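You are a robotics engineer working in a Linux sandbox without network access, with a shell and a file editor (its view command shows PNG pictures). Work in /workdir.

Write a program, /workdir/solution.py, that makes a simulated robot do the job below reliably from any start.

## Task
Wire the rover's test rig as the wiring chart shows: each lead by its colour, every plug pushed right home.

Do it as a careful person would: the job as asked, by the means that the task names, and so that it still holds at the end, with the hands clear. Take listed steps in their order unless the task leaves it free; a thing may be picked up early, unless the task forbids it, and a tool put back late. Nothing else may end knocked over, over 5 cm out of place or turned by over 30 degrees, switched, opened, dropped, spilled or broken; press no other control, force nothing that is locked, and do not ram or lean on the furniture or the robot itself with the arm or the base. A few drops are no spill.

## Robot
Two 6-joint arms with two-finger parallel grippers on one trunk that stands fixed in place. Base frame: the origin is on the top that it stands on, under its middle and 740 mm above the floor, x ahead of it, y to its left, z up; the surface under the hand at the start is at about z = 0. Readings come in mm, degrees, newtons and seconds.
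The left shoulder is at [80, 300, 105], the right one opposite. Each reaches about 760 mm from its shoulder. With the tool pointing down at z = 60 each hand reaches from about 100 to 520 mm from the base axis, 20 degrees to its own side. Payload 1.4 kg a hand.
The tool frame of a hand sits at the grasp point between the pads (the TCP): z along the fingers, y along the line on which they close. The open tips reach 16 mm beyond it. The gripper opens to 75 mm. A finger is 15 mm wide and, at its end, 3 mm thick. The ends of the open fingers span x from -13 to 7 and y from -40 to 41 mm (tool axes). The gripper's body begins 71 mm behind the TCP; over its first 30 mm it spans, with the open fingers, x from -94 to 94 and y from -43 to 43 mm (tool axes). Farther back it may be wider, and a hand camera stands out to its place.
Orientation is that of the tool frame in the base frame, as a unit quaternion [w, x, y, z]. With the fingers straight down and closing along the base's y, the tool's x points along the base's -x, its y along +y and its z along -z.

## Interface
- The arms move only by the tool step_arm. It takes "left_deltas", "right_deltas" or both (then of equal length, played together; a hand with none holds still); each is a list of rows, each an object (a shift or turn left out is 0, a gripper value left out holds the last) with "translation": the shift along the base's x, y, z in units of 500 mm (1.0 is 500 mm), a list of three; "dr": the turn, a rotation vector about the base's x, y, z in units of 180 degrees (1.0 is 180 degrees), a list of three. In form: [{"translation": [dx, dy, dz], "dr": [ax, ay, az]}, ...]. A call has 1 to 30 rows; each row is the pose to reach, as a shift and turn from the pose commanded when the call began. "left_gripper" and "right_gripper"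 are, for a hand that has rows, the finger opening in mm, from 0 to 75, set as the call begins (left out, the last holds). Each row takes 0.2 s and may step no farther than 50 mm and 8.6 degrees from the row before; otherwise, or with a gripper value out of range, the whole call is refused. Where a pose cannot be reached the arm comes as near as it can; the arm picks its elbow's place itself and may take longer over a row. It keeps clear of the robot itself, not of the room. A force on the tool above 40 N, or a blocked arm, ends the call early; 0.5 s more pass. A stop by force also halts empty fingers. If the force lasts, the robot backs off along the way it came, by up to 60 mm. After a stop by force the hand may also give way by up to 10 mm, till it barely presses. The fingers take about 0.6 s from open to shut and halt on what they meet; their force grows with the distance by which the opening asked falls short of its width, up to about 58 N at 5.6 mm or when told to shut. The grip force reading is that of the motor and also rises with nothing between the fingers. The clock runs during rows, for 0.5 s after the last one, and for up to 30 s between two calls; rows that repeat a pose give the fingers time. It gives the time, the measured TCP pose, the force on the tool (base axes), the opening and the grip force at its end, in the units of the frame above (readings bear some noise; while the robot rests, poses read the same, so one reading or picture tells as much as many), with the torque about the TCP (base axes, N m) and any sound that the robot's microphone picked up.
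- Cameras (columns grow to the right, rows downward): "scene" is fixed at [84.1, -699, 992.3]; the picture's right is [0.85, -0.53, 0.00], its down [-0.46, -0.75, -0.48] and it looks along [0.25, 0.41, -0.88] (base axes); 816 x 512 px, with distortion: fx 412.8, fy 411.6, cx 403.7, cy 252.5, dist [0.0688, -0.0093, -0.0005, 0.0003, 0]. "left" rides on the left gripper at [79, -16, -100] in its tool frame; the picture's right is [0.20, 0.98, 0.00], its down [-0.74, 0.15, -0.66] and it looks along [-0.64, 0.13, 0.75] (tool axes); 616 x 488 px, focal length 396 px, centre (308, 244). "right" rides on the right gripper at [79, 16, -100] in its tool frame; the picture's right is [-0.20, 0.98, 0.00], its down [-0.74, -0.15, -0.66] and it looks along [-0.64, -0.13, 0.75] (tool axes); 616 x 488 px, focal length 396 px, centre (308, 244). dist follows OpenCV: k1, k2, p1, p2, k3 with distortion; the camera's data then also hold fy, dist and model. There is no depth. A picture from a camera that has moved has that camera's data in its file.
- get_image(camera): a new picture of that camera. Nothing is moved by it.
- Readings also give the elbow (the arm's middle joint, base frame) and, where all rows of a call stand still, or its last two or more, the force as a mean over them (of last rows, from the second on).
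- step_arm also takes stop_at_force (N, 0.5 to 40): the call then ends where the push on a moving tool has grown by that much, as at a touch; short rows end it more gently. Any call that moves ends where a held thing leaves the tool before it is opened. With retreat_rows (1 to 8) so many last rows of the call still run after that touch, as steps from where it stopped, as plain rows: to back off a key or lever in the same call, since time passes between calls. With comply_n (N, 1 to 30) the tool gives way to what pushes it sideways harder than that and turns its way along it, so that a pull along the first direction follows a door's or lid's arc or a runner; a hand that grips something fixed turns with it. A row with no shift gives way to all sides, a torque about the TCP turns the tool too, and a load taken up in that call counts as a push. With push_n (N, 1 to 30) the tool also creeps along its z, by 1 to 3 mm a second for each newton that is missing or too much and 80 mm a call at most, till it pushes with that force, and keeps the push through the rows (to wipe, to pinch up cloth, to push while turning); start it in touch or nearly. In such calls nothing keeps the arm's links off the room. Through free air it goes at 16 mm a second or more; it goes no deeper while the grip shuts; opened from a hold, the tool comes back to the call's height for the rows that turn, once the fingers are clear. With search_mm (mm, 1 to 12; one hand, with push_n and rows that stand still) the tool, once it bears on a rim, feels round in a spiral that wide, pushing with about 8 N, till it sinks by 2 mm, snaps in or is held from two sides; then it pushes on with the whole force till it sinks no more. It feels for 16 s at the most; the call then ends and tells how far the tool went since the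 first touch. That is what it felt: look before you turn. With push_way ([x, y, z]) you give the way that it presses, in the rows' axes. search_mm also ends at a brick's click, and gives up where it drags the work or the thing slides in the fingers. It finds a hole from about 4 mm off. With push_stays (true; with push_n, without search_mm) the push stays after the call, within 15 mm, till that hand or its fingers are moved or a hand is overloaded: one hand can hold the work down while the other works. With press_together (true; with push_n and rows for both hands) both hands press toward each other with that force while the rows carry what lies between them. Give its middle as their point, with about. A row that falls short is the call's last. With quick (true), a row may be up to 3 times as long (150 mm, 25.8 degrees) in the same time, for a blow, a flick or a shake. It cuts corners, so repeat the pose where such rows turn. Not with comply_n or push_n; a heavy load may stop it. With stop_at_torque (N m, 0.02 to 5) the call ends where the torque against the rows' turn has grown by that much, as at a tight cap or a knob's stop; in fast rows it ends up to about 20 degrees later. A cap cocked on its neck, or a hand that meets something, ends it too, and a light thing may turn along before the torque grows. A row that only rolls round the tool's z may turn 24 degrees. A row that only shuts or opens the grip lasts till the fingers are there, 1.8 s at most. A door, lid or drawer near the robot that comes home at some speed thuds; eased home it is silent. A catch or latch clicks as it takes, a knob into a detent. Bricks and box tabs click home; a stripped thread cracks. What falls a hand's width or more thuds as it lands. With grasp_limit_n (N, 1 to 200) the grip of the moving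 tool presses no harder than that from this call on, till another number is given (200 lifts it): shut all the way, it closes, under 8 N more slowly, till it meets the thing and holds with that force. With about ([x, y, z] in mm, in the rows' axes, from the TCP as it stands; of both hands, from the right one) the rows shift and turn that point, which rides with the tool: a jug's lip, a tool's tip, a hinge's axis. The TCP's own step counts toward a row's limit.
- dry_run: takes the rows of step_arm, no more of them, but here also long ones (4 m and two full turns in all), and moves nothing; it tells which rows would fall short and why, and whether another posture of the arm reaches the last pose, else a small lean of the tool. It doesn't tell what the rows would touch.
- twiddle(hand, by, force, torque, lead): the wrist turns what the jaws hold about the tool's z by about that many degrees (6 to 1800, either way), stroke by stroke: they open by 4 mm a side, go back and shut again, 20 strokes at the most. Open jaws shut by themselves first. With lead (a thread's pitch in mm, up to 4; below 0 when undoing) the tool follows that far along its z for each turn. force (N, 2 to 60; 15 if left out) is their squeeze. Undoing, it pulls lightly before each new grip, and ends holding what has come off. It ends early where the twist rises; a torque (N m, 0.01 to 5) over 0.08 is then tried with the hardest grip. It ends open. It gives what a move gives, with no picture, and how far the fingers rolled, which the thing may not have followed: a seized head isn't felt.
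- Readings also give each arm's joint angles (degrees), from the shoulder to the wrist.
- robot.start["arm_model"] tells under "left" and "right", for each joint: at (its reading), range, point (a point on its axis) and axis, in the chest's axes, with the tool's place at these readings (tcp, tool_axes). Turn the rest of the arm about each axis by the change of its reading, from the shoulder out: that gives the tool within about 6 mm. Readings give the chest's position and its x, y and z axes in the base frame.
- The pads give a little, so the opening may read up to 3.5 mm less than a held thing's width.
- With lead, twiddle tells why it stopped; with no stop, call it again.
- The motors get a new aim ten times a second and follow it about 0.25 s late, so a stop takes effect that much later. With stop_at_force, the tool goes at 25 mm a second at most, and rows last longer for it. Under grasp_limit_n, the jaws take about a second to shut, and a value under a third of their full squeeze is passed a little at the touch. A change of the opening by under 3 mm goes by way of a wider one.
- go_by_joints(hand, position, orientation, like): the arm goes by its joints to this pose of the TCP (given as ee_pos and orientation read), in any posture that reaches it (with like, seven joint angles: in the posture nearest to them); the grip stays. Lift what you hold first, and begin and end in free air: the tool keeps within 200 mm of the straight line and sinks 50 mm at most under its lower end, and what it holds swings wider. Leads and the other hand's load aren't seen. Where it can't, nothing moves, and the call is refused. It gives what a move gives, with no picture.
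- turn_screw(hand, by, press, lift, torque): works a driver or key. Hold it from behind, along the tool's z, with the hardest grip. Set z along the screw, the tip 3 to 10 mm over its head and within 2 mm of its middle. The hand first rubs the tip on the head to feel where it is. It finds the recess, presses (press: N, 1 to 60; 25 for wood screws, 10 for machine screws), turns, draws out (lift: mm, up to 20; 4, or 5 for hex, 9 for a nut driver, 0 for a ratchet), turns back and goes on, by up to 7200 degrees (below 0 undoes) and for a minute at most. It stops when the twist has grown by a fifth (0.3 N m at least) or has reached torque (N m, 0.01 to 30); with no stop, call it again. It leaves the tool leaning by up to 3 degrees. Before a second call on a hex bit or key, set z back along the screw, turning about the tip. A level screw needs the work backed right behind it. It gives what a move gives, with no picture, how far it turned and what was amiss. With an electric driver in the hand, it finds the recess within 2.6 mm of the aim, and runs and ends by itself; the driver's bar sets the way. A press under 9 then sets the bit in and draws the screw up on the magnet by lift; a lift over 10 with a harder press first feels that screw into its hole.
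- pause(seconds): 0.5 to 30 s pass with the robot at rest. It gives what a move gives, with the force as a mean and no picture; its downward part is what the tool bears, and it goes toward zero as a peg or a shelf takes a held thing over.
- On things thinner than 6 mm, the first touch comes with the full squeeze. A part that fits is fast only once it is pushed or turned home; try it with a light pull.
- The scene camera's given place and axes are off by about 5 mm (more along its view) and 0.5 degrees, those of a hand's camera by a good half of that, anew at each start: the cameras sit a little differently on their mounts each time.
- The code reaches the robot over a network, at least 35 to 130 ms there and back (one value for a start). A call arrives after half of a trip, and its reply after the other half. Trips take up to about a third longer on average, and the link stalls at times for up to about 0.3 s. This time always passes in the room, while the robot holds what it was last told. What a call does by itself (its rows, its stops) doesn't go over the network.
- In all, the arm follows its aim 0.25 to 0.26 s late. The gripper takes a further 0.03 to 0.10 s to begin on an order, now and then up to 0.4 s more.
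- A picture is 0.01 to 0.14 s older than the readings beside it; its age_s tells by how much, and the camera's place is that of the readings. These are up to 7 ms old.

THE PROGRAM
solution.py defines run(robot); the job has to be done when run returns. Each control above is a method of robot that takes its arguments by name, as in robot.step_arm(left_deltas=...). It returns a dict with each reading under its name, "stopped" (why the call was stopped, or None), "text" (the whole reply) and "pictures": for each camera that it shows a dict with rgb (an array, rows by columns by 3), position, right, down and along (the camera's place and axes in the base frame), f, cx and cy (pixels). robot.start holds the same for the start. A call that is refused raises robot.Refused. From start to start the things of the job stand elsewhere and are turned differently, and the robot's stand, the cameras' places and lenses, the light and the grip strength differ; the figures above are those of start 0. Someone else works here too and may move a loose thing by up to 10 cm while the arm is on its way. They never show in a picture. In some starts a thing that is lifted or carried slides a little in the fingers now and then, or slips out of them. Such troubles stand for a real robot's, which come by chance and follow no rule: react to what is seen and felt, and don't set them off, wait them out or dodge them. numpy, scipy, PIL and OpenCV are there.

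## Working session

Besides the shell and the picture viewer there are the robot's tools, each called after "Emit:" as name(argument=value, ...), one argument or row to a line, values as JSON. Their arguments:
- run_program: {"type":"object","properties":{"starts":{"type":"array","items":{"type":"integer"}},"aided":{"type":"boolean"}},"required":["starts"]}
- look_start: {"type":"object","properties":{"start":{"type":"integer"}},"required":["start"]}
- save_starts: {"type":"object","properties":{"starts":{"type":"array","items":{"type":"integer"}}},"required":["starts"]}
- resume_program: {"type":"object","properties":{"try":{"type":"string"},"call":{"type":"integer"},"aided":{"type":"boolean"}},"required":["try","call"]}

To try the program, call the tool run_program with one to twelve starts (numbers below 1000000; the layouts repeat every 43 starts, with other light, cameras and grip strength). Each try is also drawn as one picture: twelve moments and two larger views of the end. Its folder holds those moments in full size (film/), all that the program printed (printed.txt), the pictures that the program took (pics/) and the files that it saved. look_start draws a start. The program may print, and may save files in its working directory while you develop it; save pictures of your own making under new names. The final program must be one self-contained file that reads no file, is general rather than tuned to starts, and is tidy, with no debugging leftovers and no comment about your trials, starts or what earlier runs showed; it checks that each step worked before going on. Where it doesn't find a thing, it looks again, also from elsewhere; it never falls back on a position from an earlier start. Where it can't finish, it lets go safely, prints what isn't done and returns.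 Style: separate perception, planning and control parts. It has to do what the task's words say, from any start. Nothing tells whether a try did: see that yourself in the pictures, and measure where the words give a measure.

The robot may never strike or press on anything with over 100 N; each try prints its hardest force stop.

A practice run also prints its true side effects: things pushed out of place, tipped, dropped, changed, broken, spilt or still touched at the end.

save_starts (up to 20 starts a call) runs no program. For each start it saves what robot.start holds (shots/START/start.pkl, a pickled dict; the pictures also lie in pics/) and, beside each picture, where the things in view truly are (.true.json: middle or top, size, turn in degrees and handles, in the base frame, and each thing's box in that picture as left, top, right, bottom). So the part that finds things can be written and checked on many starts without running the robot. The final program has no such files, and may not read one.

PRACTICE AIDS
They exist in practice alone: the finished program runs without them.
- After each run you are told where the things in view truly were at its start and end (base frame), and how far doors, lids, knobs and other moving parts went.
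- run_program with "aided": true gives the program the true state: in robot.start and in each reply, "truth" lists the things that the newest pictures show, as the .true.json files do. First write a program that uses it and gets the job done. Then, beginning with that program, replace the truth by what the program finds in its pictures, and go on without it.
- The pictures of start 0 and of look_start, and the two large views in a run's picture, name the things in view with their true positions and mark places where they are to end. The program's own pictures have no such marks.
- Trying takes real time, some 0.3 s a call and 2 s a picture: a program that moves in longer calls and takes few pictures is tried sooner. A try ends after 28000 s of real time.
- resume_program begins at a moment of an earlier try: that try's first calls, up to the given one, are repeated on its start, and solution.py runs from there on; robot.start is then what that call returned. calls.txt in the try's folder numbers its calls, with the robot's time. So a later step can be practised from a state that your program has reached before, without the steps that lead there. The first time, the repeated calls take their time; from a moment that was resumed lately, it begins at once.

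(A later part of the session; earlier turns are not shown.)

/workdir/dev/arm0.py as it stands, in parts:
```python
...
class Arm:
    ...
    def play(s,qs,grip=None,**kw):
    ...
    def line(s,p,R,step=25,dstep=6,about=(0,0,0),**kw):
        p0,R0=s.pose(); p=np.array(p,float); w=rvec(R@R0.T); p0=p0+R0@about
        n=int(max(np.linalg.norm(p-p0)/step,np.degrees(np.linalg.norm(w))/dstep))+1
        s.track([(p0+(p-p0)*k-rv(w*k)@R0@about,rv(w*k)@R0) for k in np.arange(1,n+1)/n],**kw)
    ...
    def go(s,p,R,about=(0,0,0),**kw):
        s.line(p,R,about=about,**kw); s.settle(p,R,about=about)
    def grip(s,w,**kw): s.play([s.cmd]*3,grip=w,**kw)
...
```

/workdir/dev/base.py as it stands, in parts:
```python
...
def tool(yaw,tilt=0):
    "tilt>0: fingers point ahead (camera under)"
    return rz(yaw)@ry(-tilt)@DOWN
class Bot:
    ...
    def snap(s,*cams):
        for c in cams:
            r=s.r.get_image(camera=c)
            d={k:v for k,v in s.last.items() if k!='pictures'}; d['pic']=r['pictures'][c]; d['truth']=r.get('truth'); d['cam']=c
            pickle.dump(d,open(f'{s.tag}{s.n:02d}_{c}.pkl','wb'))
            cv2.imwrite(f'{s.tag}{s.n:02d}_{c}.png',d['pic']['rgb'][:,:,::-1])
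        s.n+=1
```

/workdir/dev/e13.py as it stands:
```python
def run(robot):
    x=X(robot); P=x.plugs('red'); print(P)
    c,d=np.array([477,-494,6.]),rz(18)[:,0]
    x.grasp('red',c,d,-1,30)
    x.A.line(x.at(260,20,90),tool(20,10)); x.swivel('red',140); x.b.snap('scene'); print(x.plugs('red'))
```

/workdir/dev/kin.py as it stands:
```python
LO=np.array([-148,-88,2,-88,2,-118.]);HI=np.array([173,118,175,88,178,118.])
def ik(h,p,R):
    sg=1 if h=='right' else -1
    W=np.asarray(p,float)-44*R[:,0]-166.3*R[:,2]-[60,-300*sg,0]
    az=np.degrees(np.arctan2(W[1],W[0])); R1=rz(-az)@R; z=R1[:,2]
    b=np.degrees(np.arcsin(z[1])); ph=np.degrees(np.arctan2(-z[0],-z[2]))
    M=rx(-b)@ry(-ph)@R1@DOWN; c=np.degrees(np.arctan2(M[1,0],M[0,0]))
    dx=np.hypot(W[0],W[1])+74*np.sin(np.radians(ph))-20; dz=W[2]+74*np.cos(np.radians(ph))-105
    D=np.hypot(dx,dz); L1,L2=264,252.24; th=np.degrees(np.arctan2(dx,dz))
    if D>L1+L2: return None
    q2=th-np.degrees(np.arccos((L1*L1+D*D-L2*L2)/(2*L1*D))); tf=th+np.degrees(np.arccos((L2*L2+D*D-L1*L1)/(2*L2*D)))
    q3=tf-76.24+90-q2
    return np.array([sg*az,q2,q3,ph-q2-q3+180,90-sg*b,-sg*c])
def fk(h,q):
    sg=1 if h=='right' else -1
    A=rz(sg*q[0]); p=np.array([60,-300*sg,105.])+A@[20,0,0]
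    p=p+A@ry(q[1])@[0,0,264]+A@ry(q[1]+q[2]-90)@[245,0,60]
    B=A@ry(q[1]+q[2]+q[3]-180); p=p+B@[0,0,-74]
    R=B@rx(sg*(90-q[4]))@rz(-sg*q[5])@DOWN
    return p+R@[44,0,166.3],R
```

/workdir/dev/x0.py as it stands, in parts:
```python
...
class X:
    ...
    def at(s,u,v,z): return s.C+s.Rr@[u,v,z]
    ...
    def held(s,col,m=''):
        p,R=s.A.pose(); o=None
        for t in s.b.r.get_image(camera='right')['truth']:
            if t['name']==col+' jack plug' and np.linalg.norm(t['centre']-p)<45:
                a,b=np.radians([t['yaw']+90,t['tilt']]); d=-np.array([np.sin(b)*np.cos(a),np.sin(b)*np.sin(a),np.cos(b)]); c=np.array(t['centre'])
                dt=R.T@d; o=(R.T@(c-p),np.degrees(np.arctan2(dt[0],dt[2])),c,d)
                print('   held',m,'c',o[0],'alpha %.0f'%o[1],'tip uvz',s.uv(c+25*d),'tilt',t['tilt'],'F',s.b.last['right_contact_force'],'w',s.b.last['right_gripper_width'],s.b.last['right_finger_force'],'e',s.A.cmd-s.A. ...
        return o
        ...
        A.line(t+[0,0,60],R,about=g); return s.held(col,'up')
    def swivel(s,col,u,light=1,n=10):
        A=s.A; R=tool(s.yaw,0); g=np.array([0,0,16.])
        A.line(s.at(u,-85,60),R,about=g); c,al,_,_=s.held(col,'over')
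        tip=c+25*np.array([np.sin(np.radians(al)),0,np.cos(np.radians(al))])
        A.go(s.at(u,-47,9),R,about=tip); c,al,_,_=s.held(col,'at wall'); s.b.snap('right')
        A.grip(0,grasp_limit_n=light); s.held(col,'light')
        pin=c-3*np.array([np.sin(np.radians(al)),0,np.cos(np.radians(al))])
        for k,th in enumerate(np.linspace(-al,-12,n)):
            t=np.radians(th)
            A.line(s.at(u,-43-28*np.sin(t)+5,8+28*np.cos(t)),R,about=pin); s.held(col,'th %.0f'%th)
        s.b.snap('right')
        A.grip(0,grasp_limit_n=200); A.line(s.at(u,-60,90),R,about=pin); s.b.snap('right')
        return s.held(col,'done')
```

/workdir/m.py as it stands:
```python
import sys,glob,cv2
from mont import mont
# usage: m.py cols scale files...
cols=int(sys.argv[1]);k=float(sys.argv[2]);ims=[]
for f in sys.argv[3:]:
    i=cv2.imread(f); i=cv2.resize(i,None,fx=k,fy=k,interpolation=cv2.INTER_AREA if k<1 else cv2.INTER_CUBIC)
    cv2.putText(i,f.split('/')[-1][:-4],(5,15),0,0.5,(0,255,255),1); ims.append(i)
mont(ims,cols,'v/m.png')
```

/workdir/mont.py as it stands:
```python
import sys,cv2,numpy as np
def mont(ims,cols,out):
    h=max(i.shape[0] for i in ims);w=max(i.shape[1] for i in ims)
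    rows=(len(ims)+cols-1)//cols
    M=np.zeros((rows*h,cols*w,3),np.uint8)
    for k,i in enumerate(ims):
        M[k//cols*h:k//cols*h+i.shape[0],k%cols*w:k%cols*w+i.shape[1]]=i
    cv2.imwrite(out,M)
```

```bash
cd /workdir && head -12 runs/020_start12/printed.txt; python3 m.py 3 .8 runs/020_start12/e0*.png
```

```text
[(array([ 186., -589.,    6.]), array([-1. , -0.3, -0. ])), (array([ 477., -494.,    6.]), array([-1. , -0.3, -0. ]))]
   settle 3 [-1.8 -0.6  0.1]
down 14.7 p [ 466.2 -496.8   21.2] z [ 27.6   9.1 -49.4] F [2.3, -2.5, 10.5] w 24.6 0.4 e [-0.2  2.   1.7 -2.6 -0.5 -0.8]
   held shut c [-0.6 -1.9 18. ] alpha 121 tip uvz [295.3 206.2   6. ] tilt 90 F [0.0, -1.2, 9.0] w 11.8 10.9 e [-0.1  2.   1.5 -2.1  0.2 -0.8]
   held up c [ 3.  -1.9 18.7] alpha 119 tip uvz [298.4 205.5  50.6] tilt 89 F [-0.3, -0.9, -3.6] w 11.8 11.0 e [ 0.4 -1.2 -1.8  2.6  0.8 -0.9]
!! None ["right hand out of reach, approached as far as the arm can: row 6 (row 6: the arm would meet the robot's body; short by 17.0 mm and 3.0 degrees)"]
   held over c [-6.  -1.  21.4] alpha 65 tip uvz [171.5 -74.5  45.3] tilt 62 F [0.1, -0.8, -0.3] w 11.8 11.7 e [ 0.  -0.1  0.   0.1 -0.  -0.6]
!! None ["right hand out of reach, approached as far as the arm can: row 1 (row 1: the arm would meet the robot's body; short by 13.0 mm and 2.0 degrees)"]
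   settle 3 [13.1  1.2 -0.8]
   held at wall c [-10.6   0.3  18. ] alpha 89 tip uvz [135.9 -30.8  21.3] tilt 86 F [5.3, 0.8, 8.0] w 12.0 12.0 e [-0.6 -0.3  0.8 -5.1 -1.9 -0.5]
   held light c [-5.8 -0.5 18. ] alpha 96 tip uvz [134.6 -18.9  21.6] tilt 89 F [4.0, 0.1, 1.1] w 12.1 5.8 e [-0.3 -0.1  0.6 -1.3 -0.8 -0.5]
   held th -89 c [-8.6  0.5 15.6] alpha 95 tip uvz [135.6 -18.8  22. ] tilt 90 F [0.3, 1.9, 15.0] w 12.2 4.4 e [-0.6  2.8  2.6  2.8  2.2  0.6]
```

View /workdir/v/m.png

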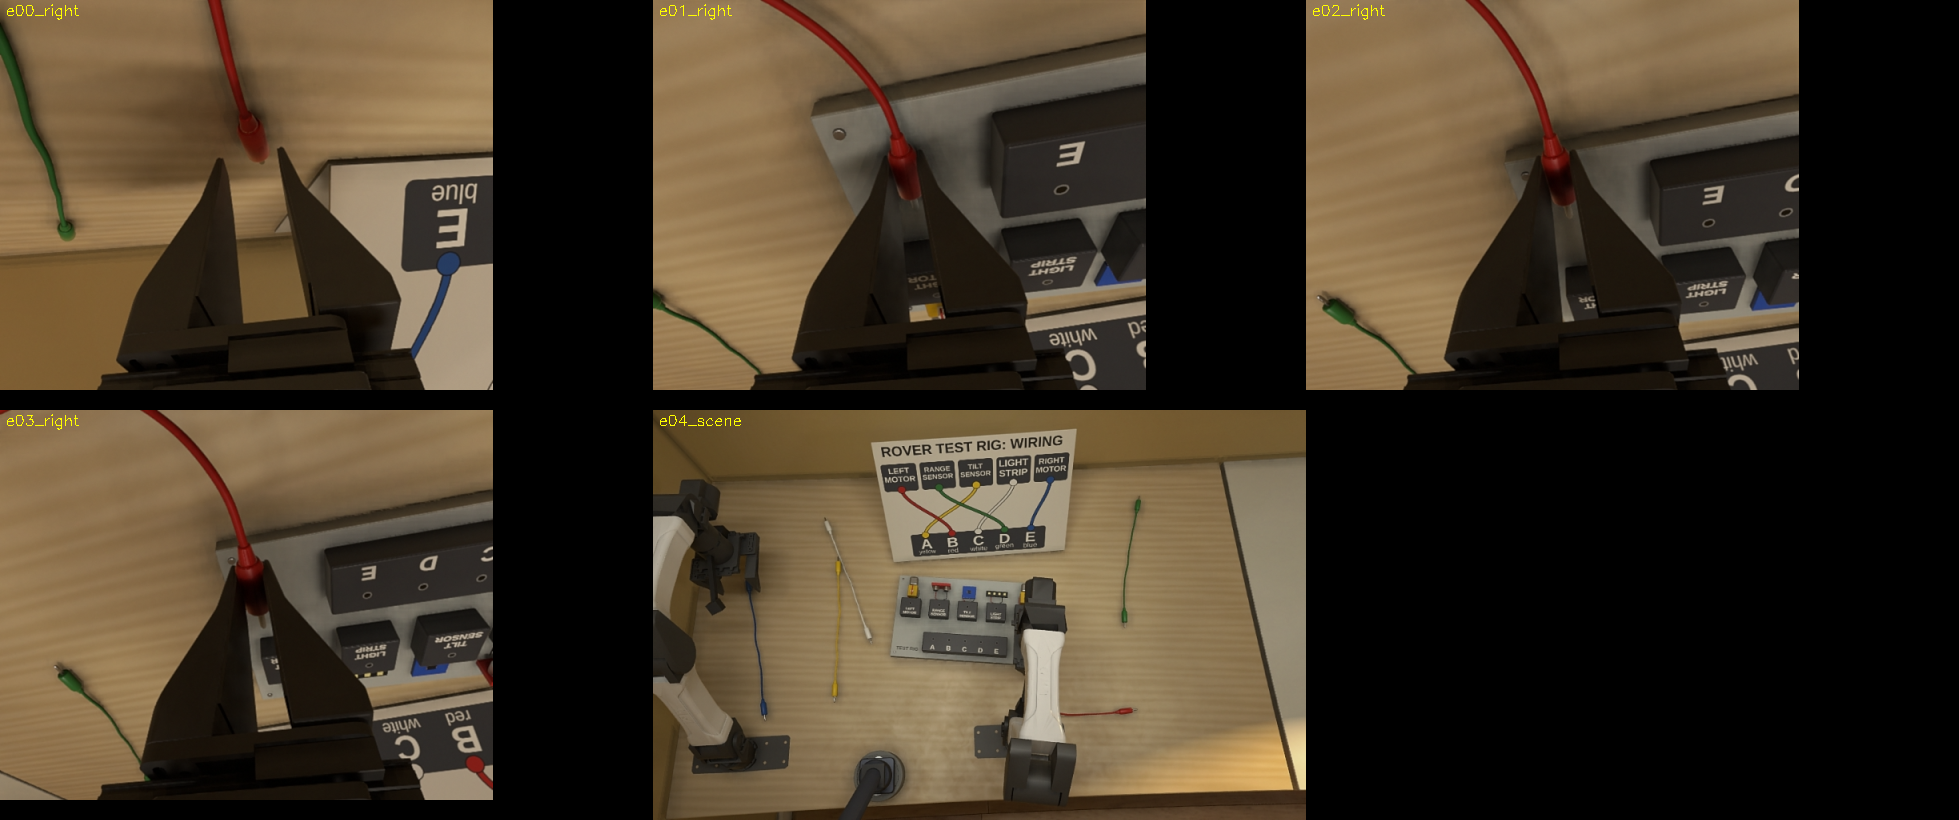

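```bash
cd /workdir && python3 - <<'E'
s=open('dev/x0.py').read()
s=s.replace("dt=R.T@d; o=","d=d*np.sign(d@R[:,2]); dt=R.T@d; o=")
a=s.index("    def swivel")
s=s[:a]+'''    def swivel(s,col,u,light=1,n=10,t0=-15,t1=20,ff=7):
        A=s.A; R=tool(s.yaw,t0); g=np.array([0,0,16.])
        A.line(s.at(u,20,75),R,about=g); c,al,_,_=s.held(col,'over')
        ax=lambda a: np.array([np.sin(np.radians(a)),0,np.cos(np.radians(a))])
        tip=c+25*ax(al)
        A.line(s.at(u,48,45),R,about=tip); A.go(s.at(u,50,25),R,about=tip); c,al,_,_=s.held(col,'at wall'); s.b.snap('right')
        A.grip(0,grasp_limit_n=light); s.held(col,'light')
        pin=c-3*ax(al)
        for k in np.linspace(0,1,n):
            t=t0+(t1-t0)*k; th=np.radians(t-(al+(15-al)*k))
            A.line(s.at(u,54-28*np.sin(th)+ff,25+28*np.cos(th)),tool(s.yaw,t),about=pin); o=s.held(col,'th %.0f'%np.degrees(th))
            if o[1]>12: break
        s.b.snap('right')
        A.grip(0,grasp_limit_n=200); A.line(s.at(u,40,100),tool(s.yaw,t),about=pin); s.b.snap('right')
        return s.held(col,'done')
'''
open('dev/x0.py','w').write(s)
E
sed -i "s/x.swivel('red',140)/x.swivel('red',132)/" dev/e13.py; cat dev/base.py dev/kin.py dev/arm0.py dev/x0.py dev/e13.py > solution.py
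```

```text
(no output)
```

Emit:
run_program(
  starts=[12],
  aided=true,
)

```text
start 12: the program ran to its end; ended at 38 s after 44 calls; force stops 0; side effects: rig red lead b is still touched; picture: runs/021_start12/film.png
truly, at the start (base frame, mm): yellow patch lead middle [338.0, 108.0, 3.0]; yellow jack plug middle [184.0, 108.0, 6.0], turned -90.0 degrees; yellow jack plug middle [490.0, 112.0, 6.0], turned -88.0 degrees; red patch lead middle [331.0, -541.0, 3.0]; red jack plug middle [186.0, -589.0, 6.0], turned -72.0 degrees; red jack plug middle [477.0, -494.0, 6.0], turned -72.0 degrees; white patch lead middle [457.0, 88.0, 3.0]; white jack plug middle [314.0, 36.0, 6.0], turned -70.0 degrees; white jack plug middle [601.0, 142.0, 6.0], turned -70.0 degrees; green patch lead middle [478.0, -595.0, 3.0]; green jack plug middle [328.0, -564.0, 6.0], turned -96.0 degrees; green jack plug middle [625.0, -636.0, 6.0], turned -106.0 degrees; blue patch lead middle [301.0, 290.0, 3.0]; blue jack plug middle [151.0, 260.0, 6.0], turned -78.0 degrees; blue jack plug middle [451.0, 322.0, 6.0], turned -78.0 degrees; test rig middle [339.0, -196.0, 22.0], turned -96.0 degrees
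truly, at the end (base frame, mm): yellow patch lead middle [338.0, 108.0, 3.0]; yellow jack plug middle [184.0, 108.0, 6.0], turned -90.0 degrees; yellow jack plug middle [490.0, 112.0, 6.0], turned -88.0 degrees; red patch lead middle [203.0, -382.0, 43.0]; red jack plug middle [156.0, -512.0, 6.0], turned -10.0 degrees; red jack plug middle [304.0, -323.0, 100.0], turned -96.0 degrees; white patch lead middle [457.0, 88.0, 3.0]; white jack plug middle [314.0, 36.0, 6.0], turned -70.0 degrees; white jack plug middle [601.0, 142.0, 6.0], turned -70.0 degrees; green patch lead middle [478.0, -595.0, 3.0]; green jack plug middle [328.0, -564.0, 6.0], turned -96.0 degrees; green jack plug middle [625.0, -636.0, 6.0], turned -106.0 degrees; blue patch lead middle [301.0, 290.0, 3.0]; blue jack plug middle [151.0, 260.0, 6.0], turned -78.0 degrees; blue jack plug middle [451.0, 322.0, 6.0], turned -78.0 degrees; test rig middle [339.0, -196.0, 22.0], turned -96.0 degrees
[(array([ 186., -589.,    6.]), array([-1. , -0.3, -0. ])), (array([ 477., -494.,    6.]), array([-1. , -0.3, -0. ]))]
   settle 3 [-1.2  1.8 -0.9]
down 15.0 p [ 466.2 -498.8   21.4] z [ 27.7   9.  -49.3] F [0.4, 0.0, 7.3] w 24.3 0.3 e [-0.1  1.9  1.8 -2.5 -0.4 -0.7]
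   held shut c [-1.  -1.8 18.3] alpha -59 tip uvz [275.4 252.1   6. ] tilt 90 F [-0.8, 0.6, 8.9] w 11.8 9.6 e [-0.1  2.   1.5 -2.3  0.2 -0.8]
   held up c [ 2.4 -2.  18.6] alpha -62 tip uvz [278.3 252.4  51.9] tilt 88 F [0.0, 0.4, -4.0] w 11.7 9.4 e [ 0.5 -1.6 -1.2  2.1  1.1 -0.8]
   held over c [-8.3 -1.1 21.8] alpha 30 tip uvz [132.   11.6  46.3] tilt 45 F [-7.1, -0.2, -2.1] w 11.7 9.0 e [ 0.4  0.9 -1.4  2.2 -1.   2.5]
   settle 3 [-2.3  0.   2.3]
   held at wall c [-8.1 -2.1 17.5] alpha 56 tip uvz [132.1  42.6  41.3] tilt 72 F [-11.1, -0.4, 3.6] w 12.0 9.7 e [ 0.3  1.9 -1.  -7.7  0.8  0.7]
   held light c [-7.1 -2.3 15.9] alpha 71 tip uvz [133.   49.5  44.8] tilt 85 F [-8.2, -0.5, 3.1] w 12.2 5.3 e [ 0.2  1.6 -0.7 -5.9  0.6  0.6]
   held th -71 c [-6.6 -3.2 15.5] alpha 73 tip uvz [132.9  50.4  45.6] tilt 89 F [-8.3, 0.1, 3.1] w 12.2 5.3 e [ 0.3  1.9 -0.6 -3.8 -0.9  0.7]
   held done c [-7.7 -1.8 16.4] alpha 75 tip uvz [132.1  14.  100. ] tilt 90 F [6.0, -2.6, 2.8] w 10.8 57.1 e [ 0.4 -1.2  1.4  1.   0.7  0.7]
[(array([ 156., -512.,    6.]), array([-0.2, -1. , -0. ])), (array([ 304., -323.,  100.]), array([-1. ,  0.1, -0. ]))]
```

```bash
cd /workdir && head -8 runs/021_start12/printed.txt; python3 m.py 3 .8 runs/021_start12/e0*.png
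```

```text
[(array([ 186., -589.,    6.]), array([-1. , -0.3, -0. ])), (array([ 477., -494.,    6.]), array([-1. , -0.3, -0. ]))]
   settle 3 [-1.2  1.8 -0.9]
down 15.0 p [ 466.2 -498.8   21.4] z [ 27.7   9.  -49.3] F [0.4, 0.0, 7.3] w 24.3 0.3 e [-0.1  1.9  1.8 -2.5 -0.4 -0.7]
   held shut c [-1.  -1.8 18.3] alpha -59 tip uvz [275.4 252.1   6. ] tilt 90 F [-0.8, 0.6, 8.9] w 11.8 9.6 e [-0.1  2.   1.5 -2.3  0.2 -0.8]
   held up c [ 2.4 -2.  18.6] alpha -62 tip uvz [278.3 252.4  51.9] tilt 88 F [0.0, 0.4, -4.0] w 11.7 9.4 e [ 0.5 -1.6 -1.2  2.1  1.1 -0.8]
   held over c [-8.3 -1.1 21.8] alpha 30 tip uvz [132.   11.6  46.3] tilt 45 F [-7.1, -0.2, -2.1] w 11.7 9.0 e [ 0.4  0.9 -1.4  2.2 -1.   2.5]
   settle 3 [-2.3  0.   2.3]
   held at wall c [-8.1 -2.1 17.5] alpha 56 tip uvz [132.1  42.6  41.3] tilt 72 F [-11.1, -0.4, 3.6] w 12.0 9.7 e [ 0.3  1.9 -1.  -7.7  0.8  0.7]
```

View /workdir/v/m.png

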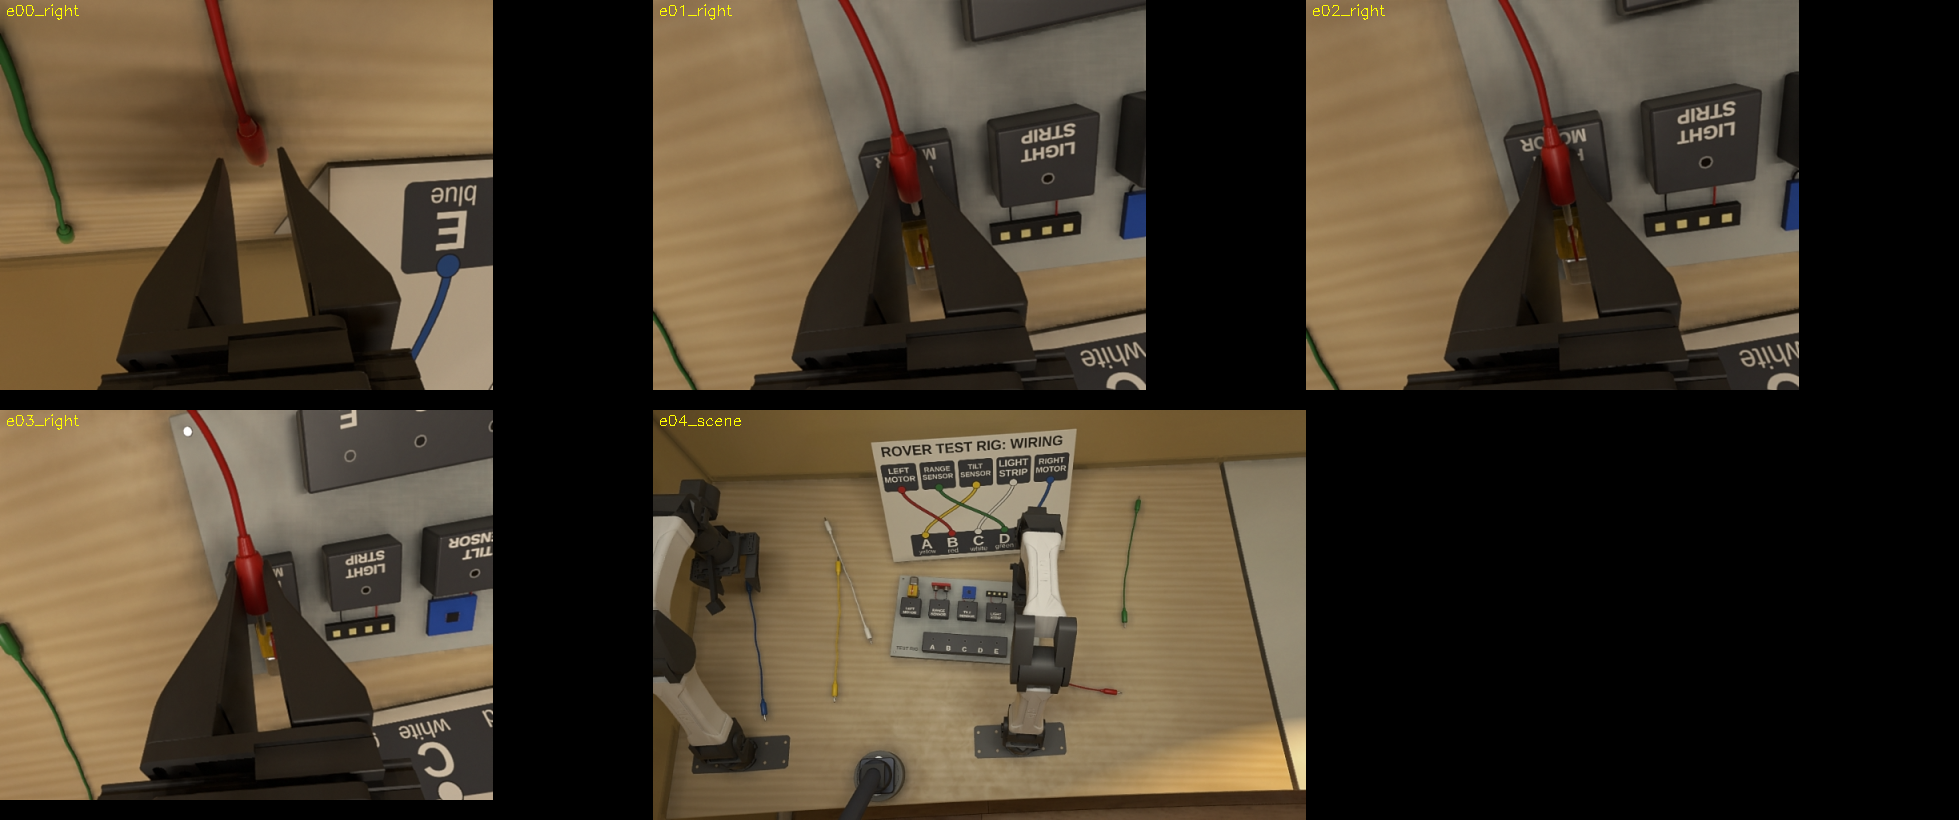

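```bash
cd /workdir && python3 - <<'E'
s=open('dev/x0.py').read()
s=s.replace("d=d*np.sign(d@R[:,2]); dt=R.T@d; o=","d=d*[-s.end,-s.end,1]; dt=R.T@d; o=")
open('dev/x0.py','w').write(s)
E
sed -i "s/x=X(robot);/x=X(robot); x.end=1;/" dev/e13.py; cat dev/base.py dev/kin.py dev/arm0.py dev/x0.py dev/e13.py > solution.py
```

```text
(no output)
```

Emit:
run_program(
  starts=[12],
  aided=true,
)

```text
start 12: the program ran to its end; ended at 48 s after 62 calls; force stops 0; side effects: rig red lead b is still touched; picture: runs/022_start12/film.png
truly, at the start (base frame, mm): yellow patch lead middle [338.0, 108.0, 3.0]; yellow jack plug middle [184.0, 108.0, 6.0], turned -90.0 degrees; yellow jack plug middle [490.0, 112.0, 6.0], turned -88.0 degrees; red patch lead middle [331.0, -541.0, 3.0]; red jack plug middle [186.0, -589.0, 6.0], turned -72.0 degrees; red jack plug middle [477.0, -494.0, 6.0], turned -72.0 degrees; white patch lead middle [457.0, 88.0, 3.0]; white jack plug middle [314.0, 36.0, 6.0], turned -70.0 degrees; white jack plug middle [601.0, 142.0, 6.0], turned -70.0 degrees; green patch lead middle [478.0, -595.0, 3.0]; green jack plug middle [328.0, -564.0, 6.0], turned -96.0 degrees; green jack plug middle [625.0, -636.0, 6.0], turned -106.0 degrees; blue patch lead middle [301.0, 290.0, 3.0]; blue jack plug middle [151.0, 260.0, 6.0], turned -78.0 degrees; blue jack plug middle [451.0, 322.0, 6.0], turned -78.0 degrees; test rig middle [339.0, -196.0, 22.0], turned -96.0 degrees
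truly, at the end (base frame, mm): yellow patch lead middle [338.0, 108.0, 3.0]; yellow jack plug middle [184.0, 108.0, 6.0], turned -90.0 degrees; yellow jack plug middle [490.0, 112.0, 6.0], turned -88.0 degrees; red patch lead middle [202.0, -388.0, 50.0]; red jack plug middle [150.0, -517.0, 6.0], turned -15.0 degrees; red jack plug middle [302.0, -322.0, 99.0], turned -97.0 degrees; white patch lead middle [457.0, 88.0, 3.0]; white jack plug middle [314.0, 36.0, 6.0], turned -70.0 degrees; white jack plug middle [601.0, 142.0, 6.0], turned -70.0 degrees; green patch lead middle [478.0, -595.0, 3.0]; green jack plug middle [328.0, -564.0, 6.0], turned -96.0 degrees; green jack plug middle [625.0, -636.0, 6.0], turned -106.0 degrees; blue patch lead middle [301.0, 290.0, 3.0]; blue jack plug middle [151.0, 260.0, 6.0], turned -78.0 degrees; blue jack plug middle [451.0, 322.0, 6.0], turned -78.0 degrees; test rig middle [339.0, -196.0, 22.0], turned -96.0 degrees
4.5 0.5 e [-0.   2.   1.6 -2.5 -0.2 -0.7]
   held shut c [-1.1 -2.2 18.1] alpha -59 tip uvz [276.3 252.2   6. ] tilt 90 F [0.4, -1.1, 9.1] w 11.1 21.9 e [-0.   2.   1.4 -2.1  0.4 -0.7]
   held up c [ 1.3 -2.7 18.5] alpha -59 tip uvz [278.4 251.4  51.6] tilt 89 F [-2.5, 0.8, -4.3] w 11.1 22.1 e [ 0.6 -1.3 -1.5  1.9  1.1 -0.8]
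   held over c [-8.6 -1.8 22.3] alpha -60 tip uvz [134.2  47.2  45.6] tilt 46 F [-6.7, 1.2, -3.4] w 11.1 21.9 e [ 0.4  0.9 -1.5  2.3 -0.8  2.7]
   settle 3 [-0.4 -0.3  0.7]
   held at wall c [-10.8  -1.1  22. ] alpha -60 tip uvz [132.   51.6  25.3] tilt 45 F [-6.9, 2.2, -1.4] w 11.1 21.6 e [-0.3  0.8 -0.8 -1.2 -0.7 -0.7]
   held light c [-10.2  -1.   22. ] alpha -60 tip uvz [132.   51.6  25.3] tilt 45 F [-7.4, 1.0, -1.1] w 11.1 22.0 e [-0.2  0.8 -0.8 -1.1 -0.7 -0.7]
   held th 45 c [-10.7   0.1  22.8] alpha -61 tip uvz [131.8  53.3  25. ] tilt 44 F [-8.1, 1.5, -1.5] w 11.1 22.0 e [-0.2  0.9 -1.3 -0.2  0.8 -0.7]
   held th 41 c [-9.3 -1.3 22.8] alpha -60 tip uvz [131.9  53.2  26. ] tilt 47 F [6.0, -2.1, 0.4] w 11.1 21.9 e [ 0.2 -1.5  0.7 -2.5  0.8  0.8]
   held th 36 c [-8.2 -0.  22.9] alpha -60 tip uvz [132.   53.1  27.9] tilt 50 F [5.6, 0.5, 1.0] w 11.1 22.3 e [-0.3 -1.5  0.6 -2.7  0.8  0.8]
   held th 32 c [-7.7 -2.2 22.6] alpha -59 tip uvz [133.1  53.   31. ] tilt 53 F [4.6, -1.9, 2.0] w 11.1 22.1 e [ 0.2 -1.3  0.5 -3.2  0.8  0.8]
   held th 27 c [-6.8 -0.6 22. ] alpha -60 tip uvz [132.2  52.9  34.4] tilt 57 F [4.3, -0.6, 1.3] w 11.1 22.2 e [-0.2 -1.4  0.8 -3.9 -0.7  0.8]
   held th 23 c [-7.4 -1.2 21.7] alpha -60 tip uvz [132.3  53.6  35.5] tilt 60 F [4.9, -2.1, 1.7] w 11.1 22.0 e [ 0.3 -1.3  0.6 -4.3  0.8  0.5]
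   held th 18 c [-6.4 -0.5 21.3] alpha -60 tip uvz [133.4  53.5  36. ] tilt 64 F [5.2, 1.0, 2.5] w 11.1 21.7 e [-0.1 -1.2  0.3 -4.4  0.8 -0.4]
   held th 14 c [-5.5 -1.5 21.7] alpha -60 tip uvz [132.5  53.   37.2] tilt 67 F [4.7, -2.1, 2.2] w 11.1 22.1 e [ 0.3 -1.1  0.5 -5.1  0.9  0.7]
   held th 9 c [-5.8 -0.2 21.1] alpha -60 tip uvz [132.5  53.6  37.9] tilt 71 F [3.4, 0.0, 2.1] w 11.1 21.7 e [-0.2 -0.9  0.2 -5.4  1.   0.6]
   held th 5 c [-5.5 -1.3 21.6] alpha -60 tip uvz [132.5  54.   37.1] tilt 74 F [2.6, -1.8, 2.7] w 11.1 22.4 e [ 0.5 -1.2  0.5 -6.2  1.1  0.5]
   held done c [-3.6 -1.3 20.7] alpha -59 tip uvz [131.8  61.5  94.7] tilt 80 F [0.2, -1.0, -4.1] w 10.8 57.3 e [ 0.2 -0.5 -1.1  1.5  0.8  0.4]
[(array([ 150., -517.,    6.]), array([-0.3, -1. , -0. ])), (array([ 302., -322.,   99.]), array([-1. ,  0.1, -0.2]))]
```

```bash
cd /workdir && head -8 runs/022_start12/printed.txt; python3 m.py 3 .8 runs/022_start12/e0*.png
```

```text
[(array([ 186., -589.,    6.]), array([-1. , -0.3, -0. ])), (array([ 477., -494.,    6.]), array([-1. , -0.3, -0. ]))]
   settle 3 [-3.7  2.9 -2.8]
down 15.1 p [ 465.3 -498.5   21.2] z [ 27.7   9.  -49.3] F [0.7, -1.0, 9.5] w 24.5 0.5 e [-0.   2.   1.6 -2.5 -0.2 -0.7]
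   held shut c [-1.1 -2.2 18.1] alpha -59 tip uvz [276.3 252.2   6. ] tilt 90 F [0.4, -1.1, 9.1] w 11.1 21.9 e [-0.   2.   1.4 -2.1  0.4 -0.7]
   held up c [ 1.3 -2.7 18.5] alpha -59 tip uvz [278.4 251.4  51.6] tilt 89 F [-2.5, 0.8, -4.3] w 11.1 22.1 e [ 0.6 -1.3 -1.5  1.9  1.1 -0.8]
   held over c [-8.6 -1.8 22.3] alpha -60 tip uvz [134.2  47.2  45.6] tilt 46 F [-6.7, 1.2, -3.4] w 11.1 21.9 e [ 0.4  0.9 -1.5  2.3 -0.8  2.7]
   settle 3 [-0.4 -0.3  0.7]
   held at wall c [-10.8  -1.1  22. ] alpha -60 tip uvz [132.   51.6  25.3] tilt 45 F [-6.9, 2.2, -1.4] w 11.1 21.6 e [-0.3  0.8 -0.8 -1.2 -0.7 -0.7]
```

View /workdir/v/m.png

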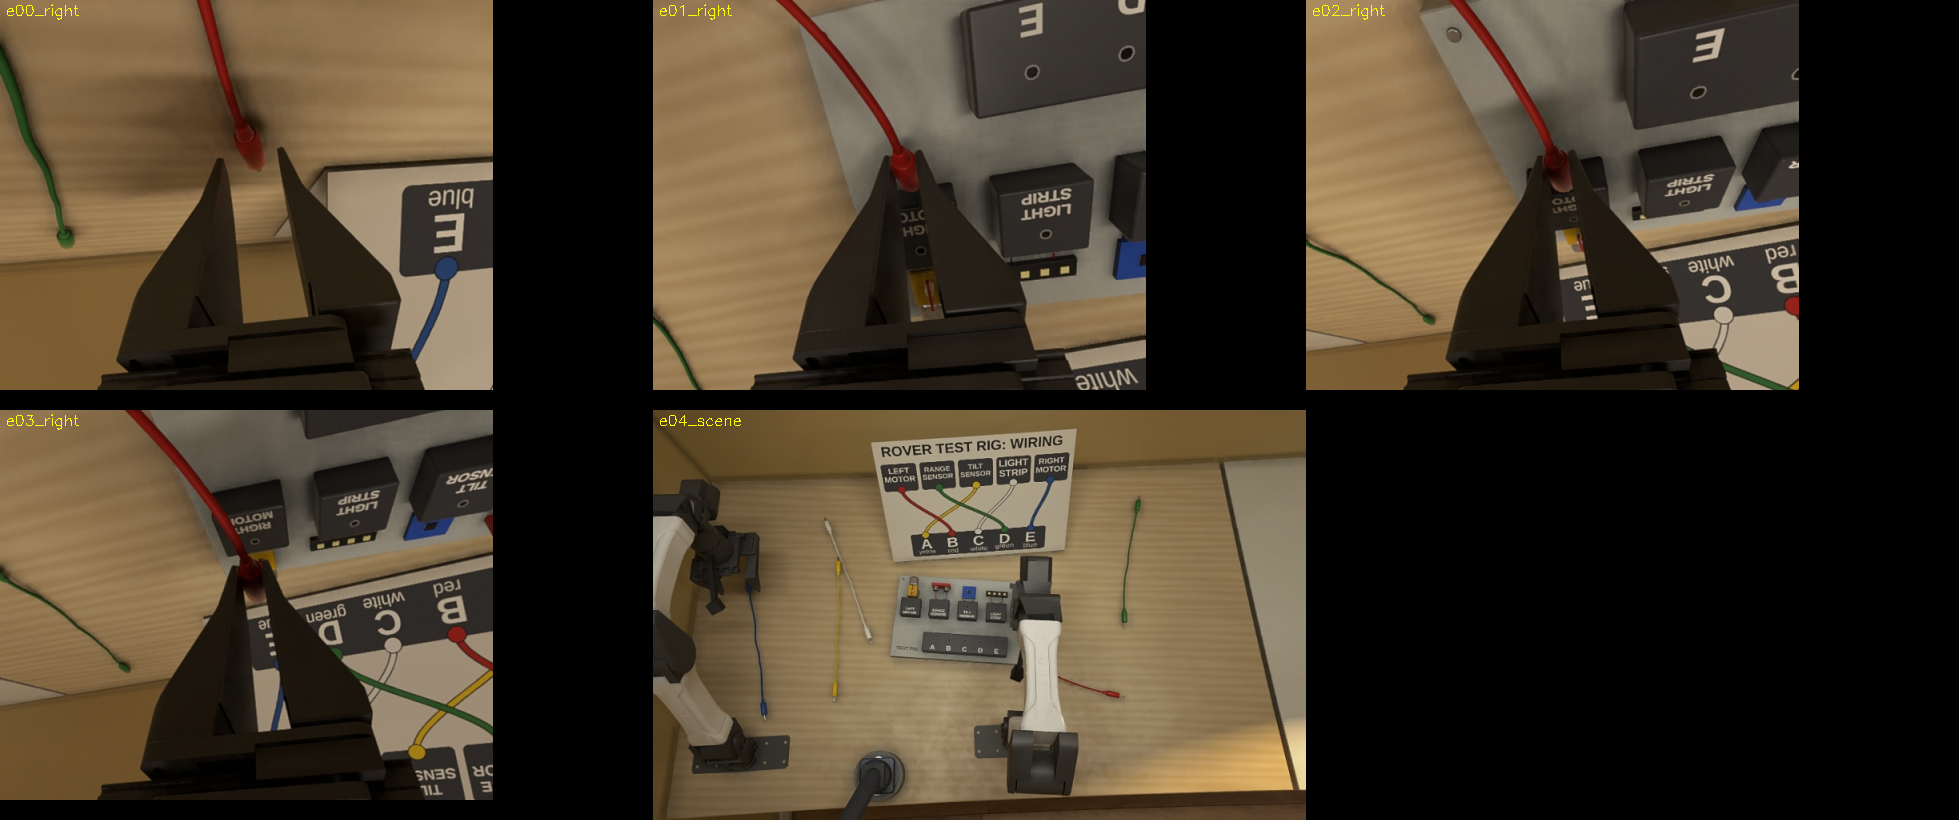

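```bash
cd /workdir && cat runs/022_start12/calls.txt | head -24 | tr '\n' ';'; cat > dev/e14.py <<'E'
def run(robot):
    x=X(robot); x.end=1; A=x.A
    def g(w,n=3,**kw):
        t=x.b.last['time']; A.play([A.cmd]*n,grip=w,**kw); L=x.b.last; print(w,kw,'-> w',L['right_gripper_width'],'f',L['right_finger_force'],'dt %.1f'%(L['time']-t),[l for l in L['text'].split('\n') if not l.startswith(('left','right_','chest','time','right joints'))])
    g(None,grasp_limit_n=1); g(0,grasp_limit_n=1); g(0,6,grasp_limit_n=2.5); g(0,6,grasp_limit_n=6); x.held('red')
    for w in (10.5,11,11.4,11.7,12,12.3):
        g(0,grasp_limit_n=200); g(w); g(None); x.held('red')
    for lim in (10,5,2.5,1):
        g(0,grasp_limit_n=200); g(0,grasp_limit_n=lim); g(None); g(None,8); x.held('red')
E
cat dev/base.py dev/kin.py dev/arm0.py dev/x0.py dev/e14.py > solution.py
```

```text
1 0.9 s go_by_joints;2 1.0 s get_image;3 1.2 s get_image;4 2.6 s step_arm;5 5.6 s step_arm;6 6.9 s step_arm;7 8.0 s step_arm;8 8.8 s step_arm;9 9.7 s step_arm;10 10.6 s step_arm;11 10.7 s get_image;12 11.6 s step_arm;13 12.5 s step_arm;14 13.3 s step_arm;15 14.2 s step_arm;16 15.1 s step_arm;17 17.4 s step_arm;18 18.6 s step_arm;19 18.8 s get_image;20 20.4 s step_arm;21 20.5 s get_image;22 23.0 s step_arm;23 24.9 s step_arm;24 25.1 s get_image;
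```

Emit:
resume_program(
  try="022_start12",
  call=20,
  aided=true,
)

```text
start 12: the program ran to its end; ended at 77 s after 50 calls; force stops 0; side effects: none; picture: runs/023_start12/film.png
truly, at the start (base frame, mm): yellow patch lead middle [338.0, 108.0, 3.0]; yellow jack plug middle [184.0, 108.0, 6.0], turned -90.0 degrees; yellow jack plug middle [490.0, 112.0, 6.0], turned -88.0 degrees; red patch lead middle [331.0, -541.0, 3.0]; red jack plug middle [186.0, -589.0, 6.0], turned -72.0 degrees; red jack plug middle [477.0, -494.0, 6.0], turned -72.0 degrees; white patch lead middle [457.0, 88.0, 3.0]; white jack plug middle [314.0, 36.0, 6.0], turned -70.0 degrees; white jack plug middle [601.0, 142.0, 6.0], turned -70.0 degrees; green patch lead middle [478.0, -595.0, 3.0]; green jack plug middle [328.0, -564.0, 6.0], turned -96.0 degrees; green jack plug middle [625.0, -636.0, 6.0], turned -106.0 degrees; blue patch lead middle [301.0, 290.0, 3.0]; blue jack plug middle [151.0, 260.0, 6.0], turned -78.0 degrees; blue jack plug middle [451.0, 322.0, 6.0], turned -78.0 degrees; test rig middle [339.0, -196.0, 22.0], turned -96.0 degrees
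truly, at the end (base frame, mm): yellow patch lead middle [338.0, 108.0, 3.0]; yellow jack plug middle [184.0, 108.0, 6.0], turned -90.0 degrees; yellow jack plug middle [490.0, 112.0, 6.0], turned -88.0 degrees; red patch lead middle [338.0, -542.0, 3.0]; red jack plug middle [192.0, -587.0, 6.0], turned -73.0 degrees; red jack plug middle [484.0, -496.0, 6.0], turned -73.0 degrees; white patch lead middle [457.0, 88.0, 3.0]; white jack plug middle [314.0, 36.0, 6.0], turned -70.0 degrees; white jack plug middle [601.0, 142.0, 6.0], turned -70.0 degrees; green patch lead middle [478.0, -595.0, 3.0]; green jack plug middle [328.0, -564.0, 6.0], turned -96.0 degrees; green jack plug middle [625.0, -636.0, 6.0], turned -106.0 degrees; blue patch lead middle [301.0, 290.0, 3.0]; blue jack plug middle [151.0, 260.0, 6.0], turned -78.0 degrees; blue jack plug middle [451.0, 322.0, 6.0], turned -78.0 degrees; wiring chart middle [598.0, -229.0, 133.0], turned -88.0 degrees
None {'grasp_limit_n': 1} -> w 12.0 f 5.7 dt 1.2 []
0 {'grasp_limit_n': 1} -> w 12.0 f 6.2 dt 1.2 []
0 {'grasp_limit_n': 2.5} -> w 12.0 f 6.0 dt 1.9 []
0 {'grasp_limit_n': 6} -> w 12.0 f 6.2 dt 1.9 []
   held  c [-0.2 -3.3 19.5] alpha -59 tip uvz [278.3 252.4  50.6] tilt 89 F [-0.4, -0.3, 0.2] w 12.0 6.2 e [ 0.1 -0.2  0.2 -0.8  0.1  0.1]
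0 {'grasp_limit_n': 200} -> w 10.9 f 56.7 dt 1.4 []
10.5 {} -> w 10.9 f 56.7 dt 1.3 []
None {} -> w 10.9 f 57.6 dt 1.2 []
   held  c [ 0.1 -3.2 19.5] alpha -59 tip uvz [278.3 252.4  50.6] tilt 89 F [-0.7, -1.2, 0.7] w 10.9 57.6 e [ 0.  -0.1  0.1 -0.8  0.   0. ]
0 {'grasp_limit_n': 200} -> w 10.9 f 56.8 dt 1.5 []
11 {} -> w 11.5 f 0.1 dt 1.2 []
None {} -> w 11.5 f 0.0 dt 1.3 []
0 {'grasp_limit_n': 200} -> w 0.0 f 40.3 dt 1.6 []
11.4 {} -> w 10.8 f 0.1 dt 1.5 []
None {} -> w 10.8 f 0.0 dt 1.2 []
0 {'grasp_limit_n': 200} -> w 0.2 f 43.5 dt 1.6 []
11.7 {} -> w 11.7 f 0.1 dt 1.4 []
None {} -> w 11.7 f 0.1 dt 1.3 []
0 {'grasp_limit_n': 200} -> w 0.2 f 44.2 dt 1.8 []
12 {} -> w 11.9 f 0.0 dt 1.5 []
None {} -> w 11.9 f 0.1 dt 1.2 []
0 {'grasp_limit_n': 200} -> w 0.3 f 43.6 dt 1.6 []
12.3 {} -> w 12.0 f 0.0 dt 1.5 []
None {} -> w 12.0 f 0.0 dt 1.2 []
0 {'grasp_limit_n': 200} -> w 0.0 f 43.4 dt 1.7 []
0 {'grasp_limit_n': 10} -> w 0.0 f 44.1 dt 1.2 []
None {} -> w 0.0 f 43.7 dt 1.3 []
None {} -> w 0.0 f 44.1 dt 2.2 []
0 {'grasp_limit_n': 200} -> w 0.0 f 44.0 dt 1.5 []
0 {'grasp_limit_n': 5} -> w 0.0 f 43.5 dt 1.2 []
None {} -> w 0.0 f 43.8 dt 1.3 []
None {} -> w 0.0 f 43.9 dt 2.2 []
0 {'grasp_limit_n': 200} -> w 0.0 f 43.7 dt 1.5 []
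0 {'grasp_limit_n': 2.5} -> w 0.0 f 43.7 dt 1.2 []
None {} -> w 0.0 f 44.2 dt 1.3 []
None {} -> w 0.0 f 43.4 dt 2.2 []
0 {'grasp_limit_n': 200} -> w 0.0 f 43.8 dt 1.5 []
0 {'grasp_limit_n': 1} -> w 0.0 f 43.7 dt 1.2 []
None {} -> w 0.0 f 44.0 dt 1.3 []
None {} -> w 0.0 f 44.3 dt 2.2 []
```

```bash
cd /workdir && cut -c1-110 runs/023_start12/printed.txt
```

```text
None {'grasp_limit_n': 1} -> w 12.0 f 5.7 dt 1.2 []
0 {'grasp_limit_n': 1} -> w 12.0 f 6.2 dt 1.2 []
0 {'grasp_limit_n': 2.5} -> w 12.0 f 6.0 dt 1.9 []
0 {'grasp_limit_n': 6} -> w 12.0 f 6.2 dt 1.9 []
   held  c [-0.2 -3.3 19.5] alpha -59 tip uvz [278.3 252.4  50.6] tilt 89 F [-0.4, -0.3, 0.2] w 12.0 6.2 e [ 0
0 {'grasp_limit_n': 200} -> w 10.9 f 56.7 dt 1.4 []
10.5 {} -> w 10.9 f 56.7 dt 1.3 []
None {} -> w 10.9 f 57.6 dt 1.2 []
   held  c [ 0.1 -3.2 19.5] alpha -59 tip uvz [278.3 252.4  50.6] tilt 89 F [-0.7, -1.2, 0.7] w 10.9 57.6 e [ 
0 {'grasp_limit_n': 200} -> w 10.9 f 56.8 dt 1.5 []
11 {} -> w 11.5 f 0.1 dt 1.2 []
None {} -> w 11.5 f 0.0 dt 1.3 []
0 {'grasp_limit_n': 200} -> w 0.0 f 40.3 dt 1.6 []
11.4 {} -> w 10.8 f 0.1 dt 1.5 []
None {} -> w 10.8 f 0.0 dt 1.2 []
0 {'grasp_limit_n': 200} -> w 0.2 f 43.5 dt 1.6 []
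11.7 {} -> w 11.7 f 0.1 dt 1.4 []
None {} -> w 11.7 f 0.1 dt 1.3 []
0 {'grasp_limit_n': 200} -> w 0.2 f 44.2 dt 1.8 []
12 {} -> w 11.9 f 0.0 dt 1.5 []
None {} -> w 11.9 f 0.1 dt 1.2 []
0 {'grasp_limit_n': 200} -> w 0.3 f 43.6 dt 1.6 []
12.3 {} -> w 12.0 f 0.0 dt 1.5 []
None {} -> w 12.0 f 0.0 dt 1.2 []
0 {'grasp_limit_n': 200} -> w 0.0 f 43.4 dt 1.7 []
0 {'grasp_limit_n': 10} -> w 0.0 f 44.1 dt 1.2 []
None {} -> w 0.0 f 43.7 dt 1.3 []
None {} -> w 0.0 f 44.1 dt 2.2 []
0 {'grasp_limit_n': 200} -> w 0.0 f 44.0 dt 1.5 []
0 {'grasp_limit_n': 5} -> w 0.0 f 43.5 dt 1.2 []
None {} -> w 0.0 f 43.8 dt 1.3 []
None {} -> w 0.0 f 43.9 dt 2.2 []
0 {'grasp_limit_n': 200} -> w 0.0 f 43.7 dt 1.5 []
0 {'grasp_limit_n': 2.5} -> w 0.0 f 43.7 dt 1.2 []
None {} -> w 0.0 f 44.2 dt 1.3 []
None {} -> w 0.0 f 43.4 dt 2.2 []
0 {'grasp_limit_n': 200} -> w 0.0 f 43.8 dt 1.5 []
0 {'grasp_limit_n': 1} -> w 0.0 f 43.7 dt 1.2 []
None {} -> w 0.0 f 44.0 dt 1.3 []
None {} -> w 0.0 f 44.3 dt 2.2 []
```

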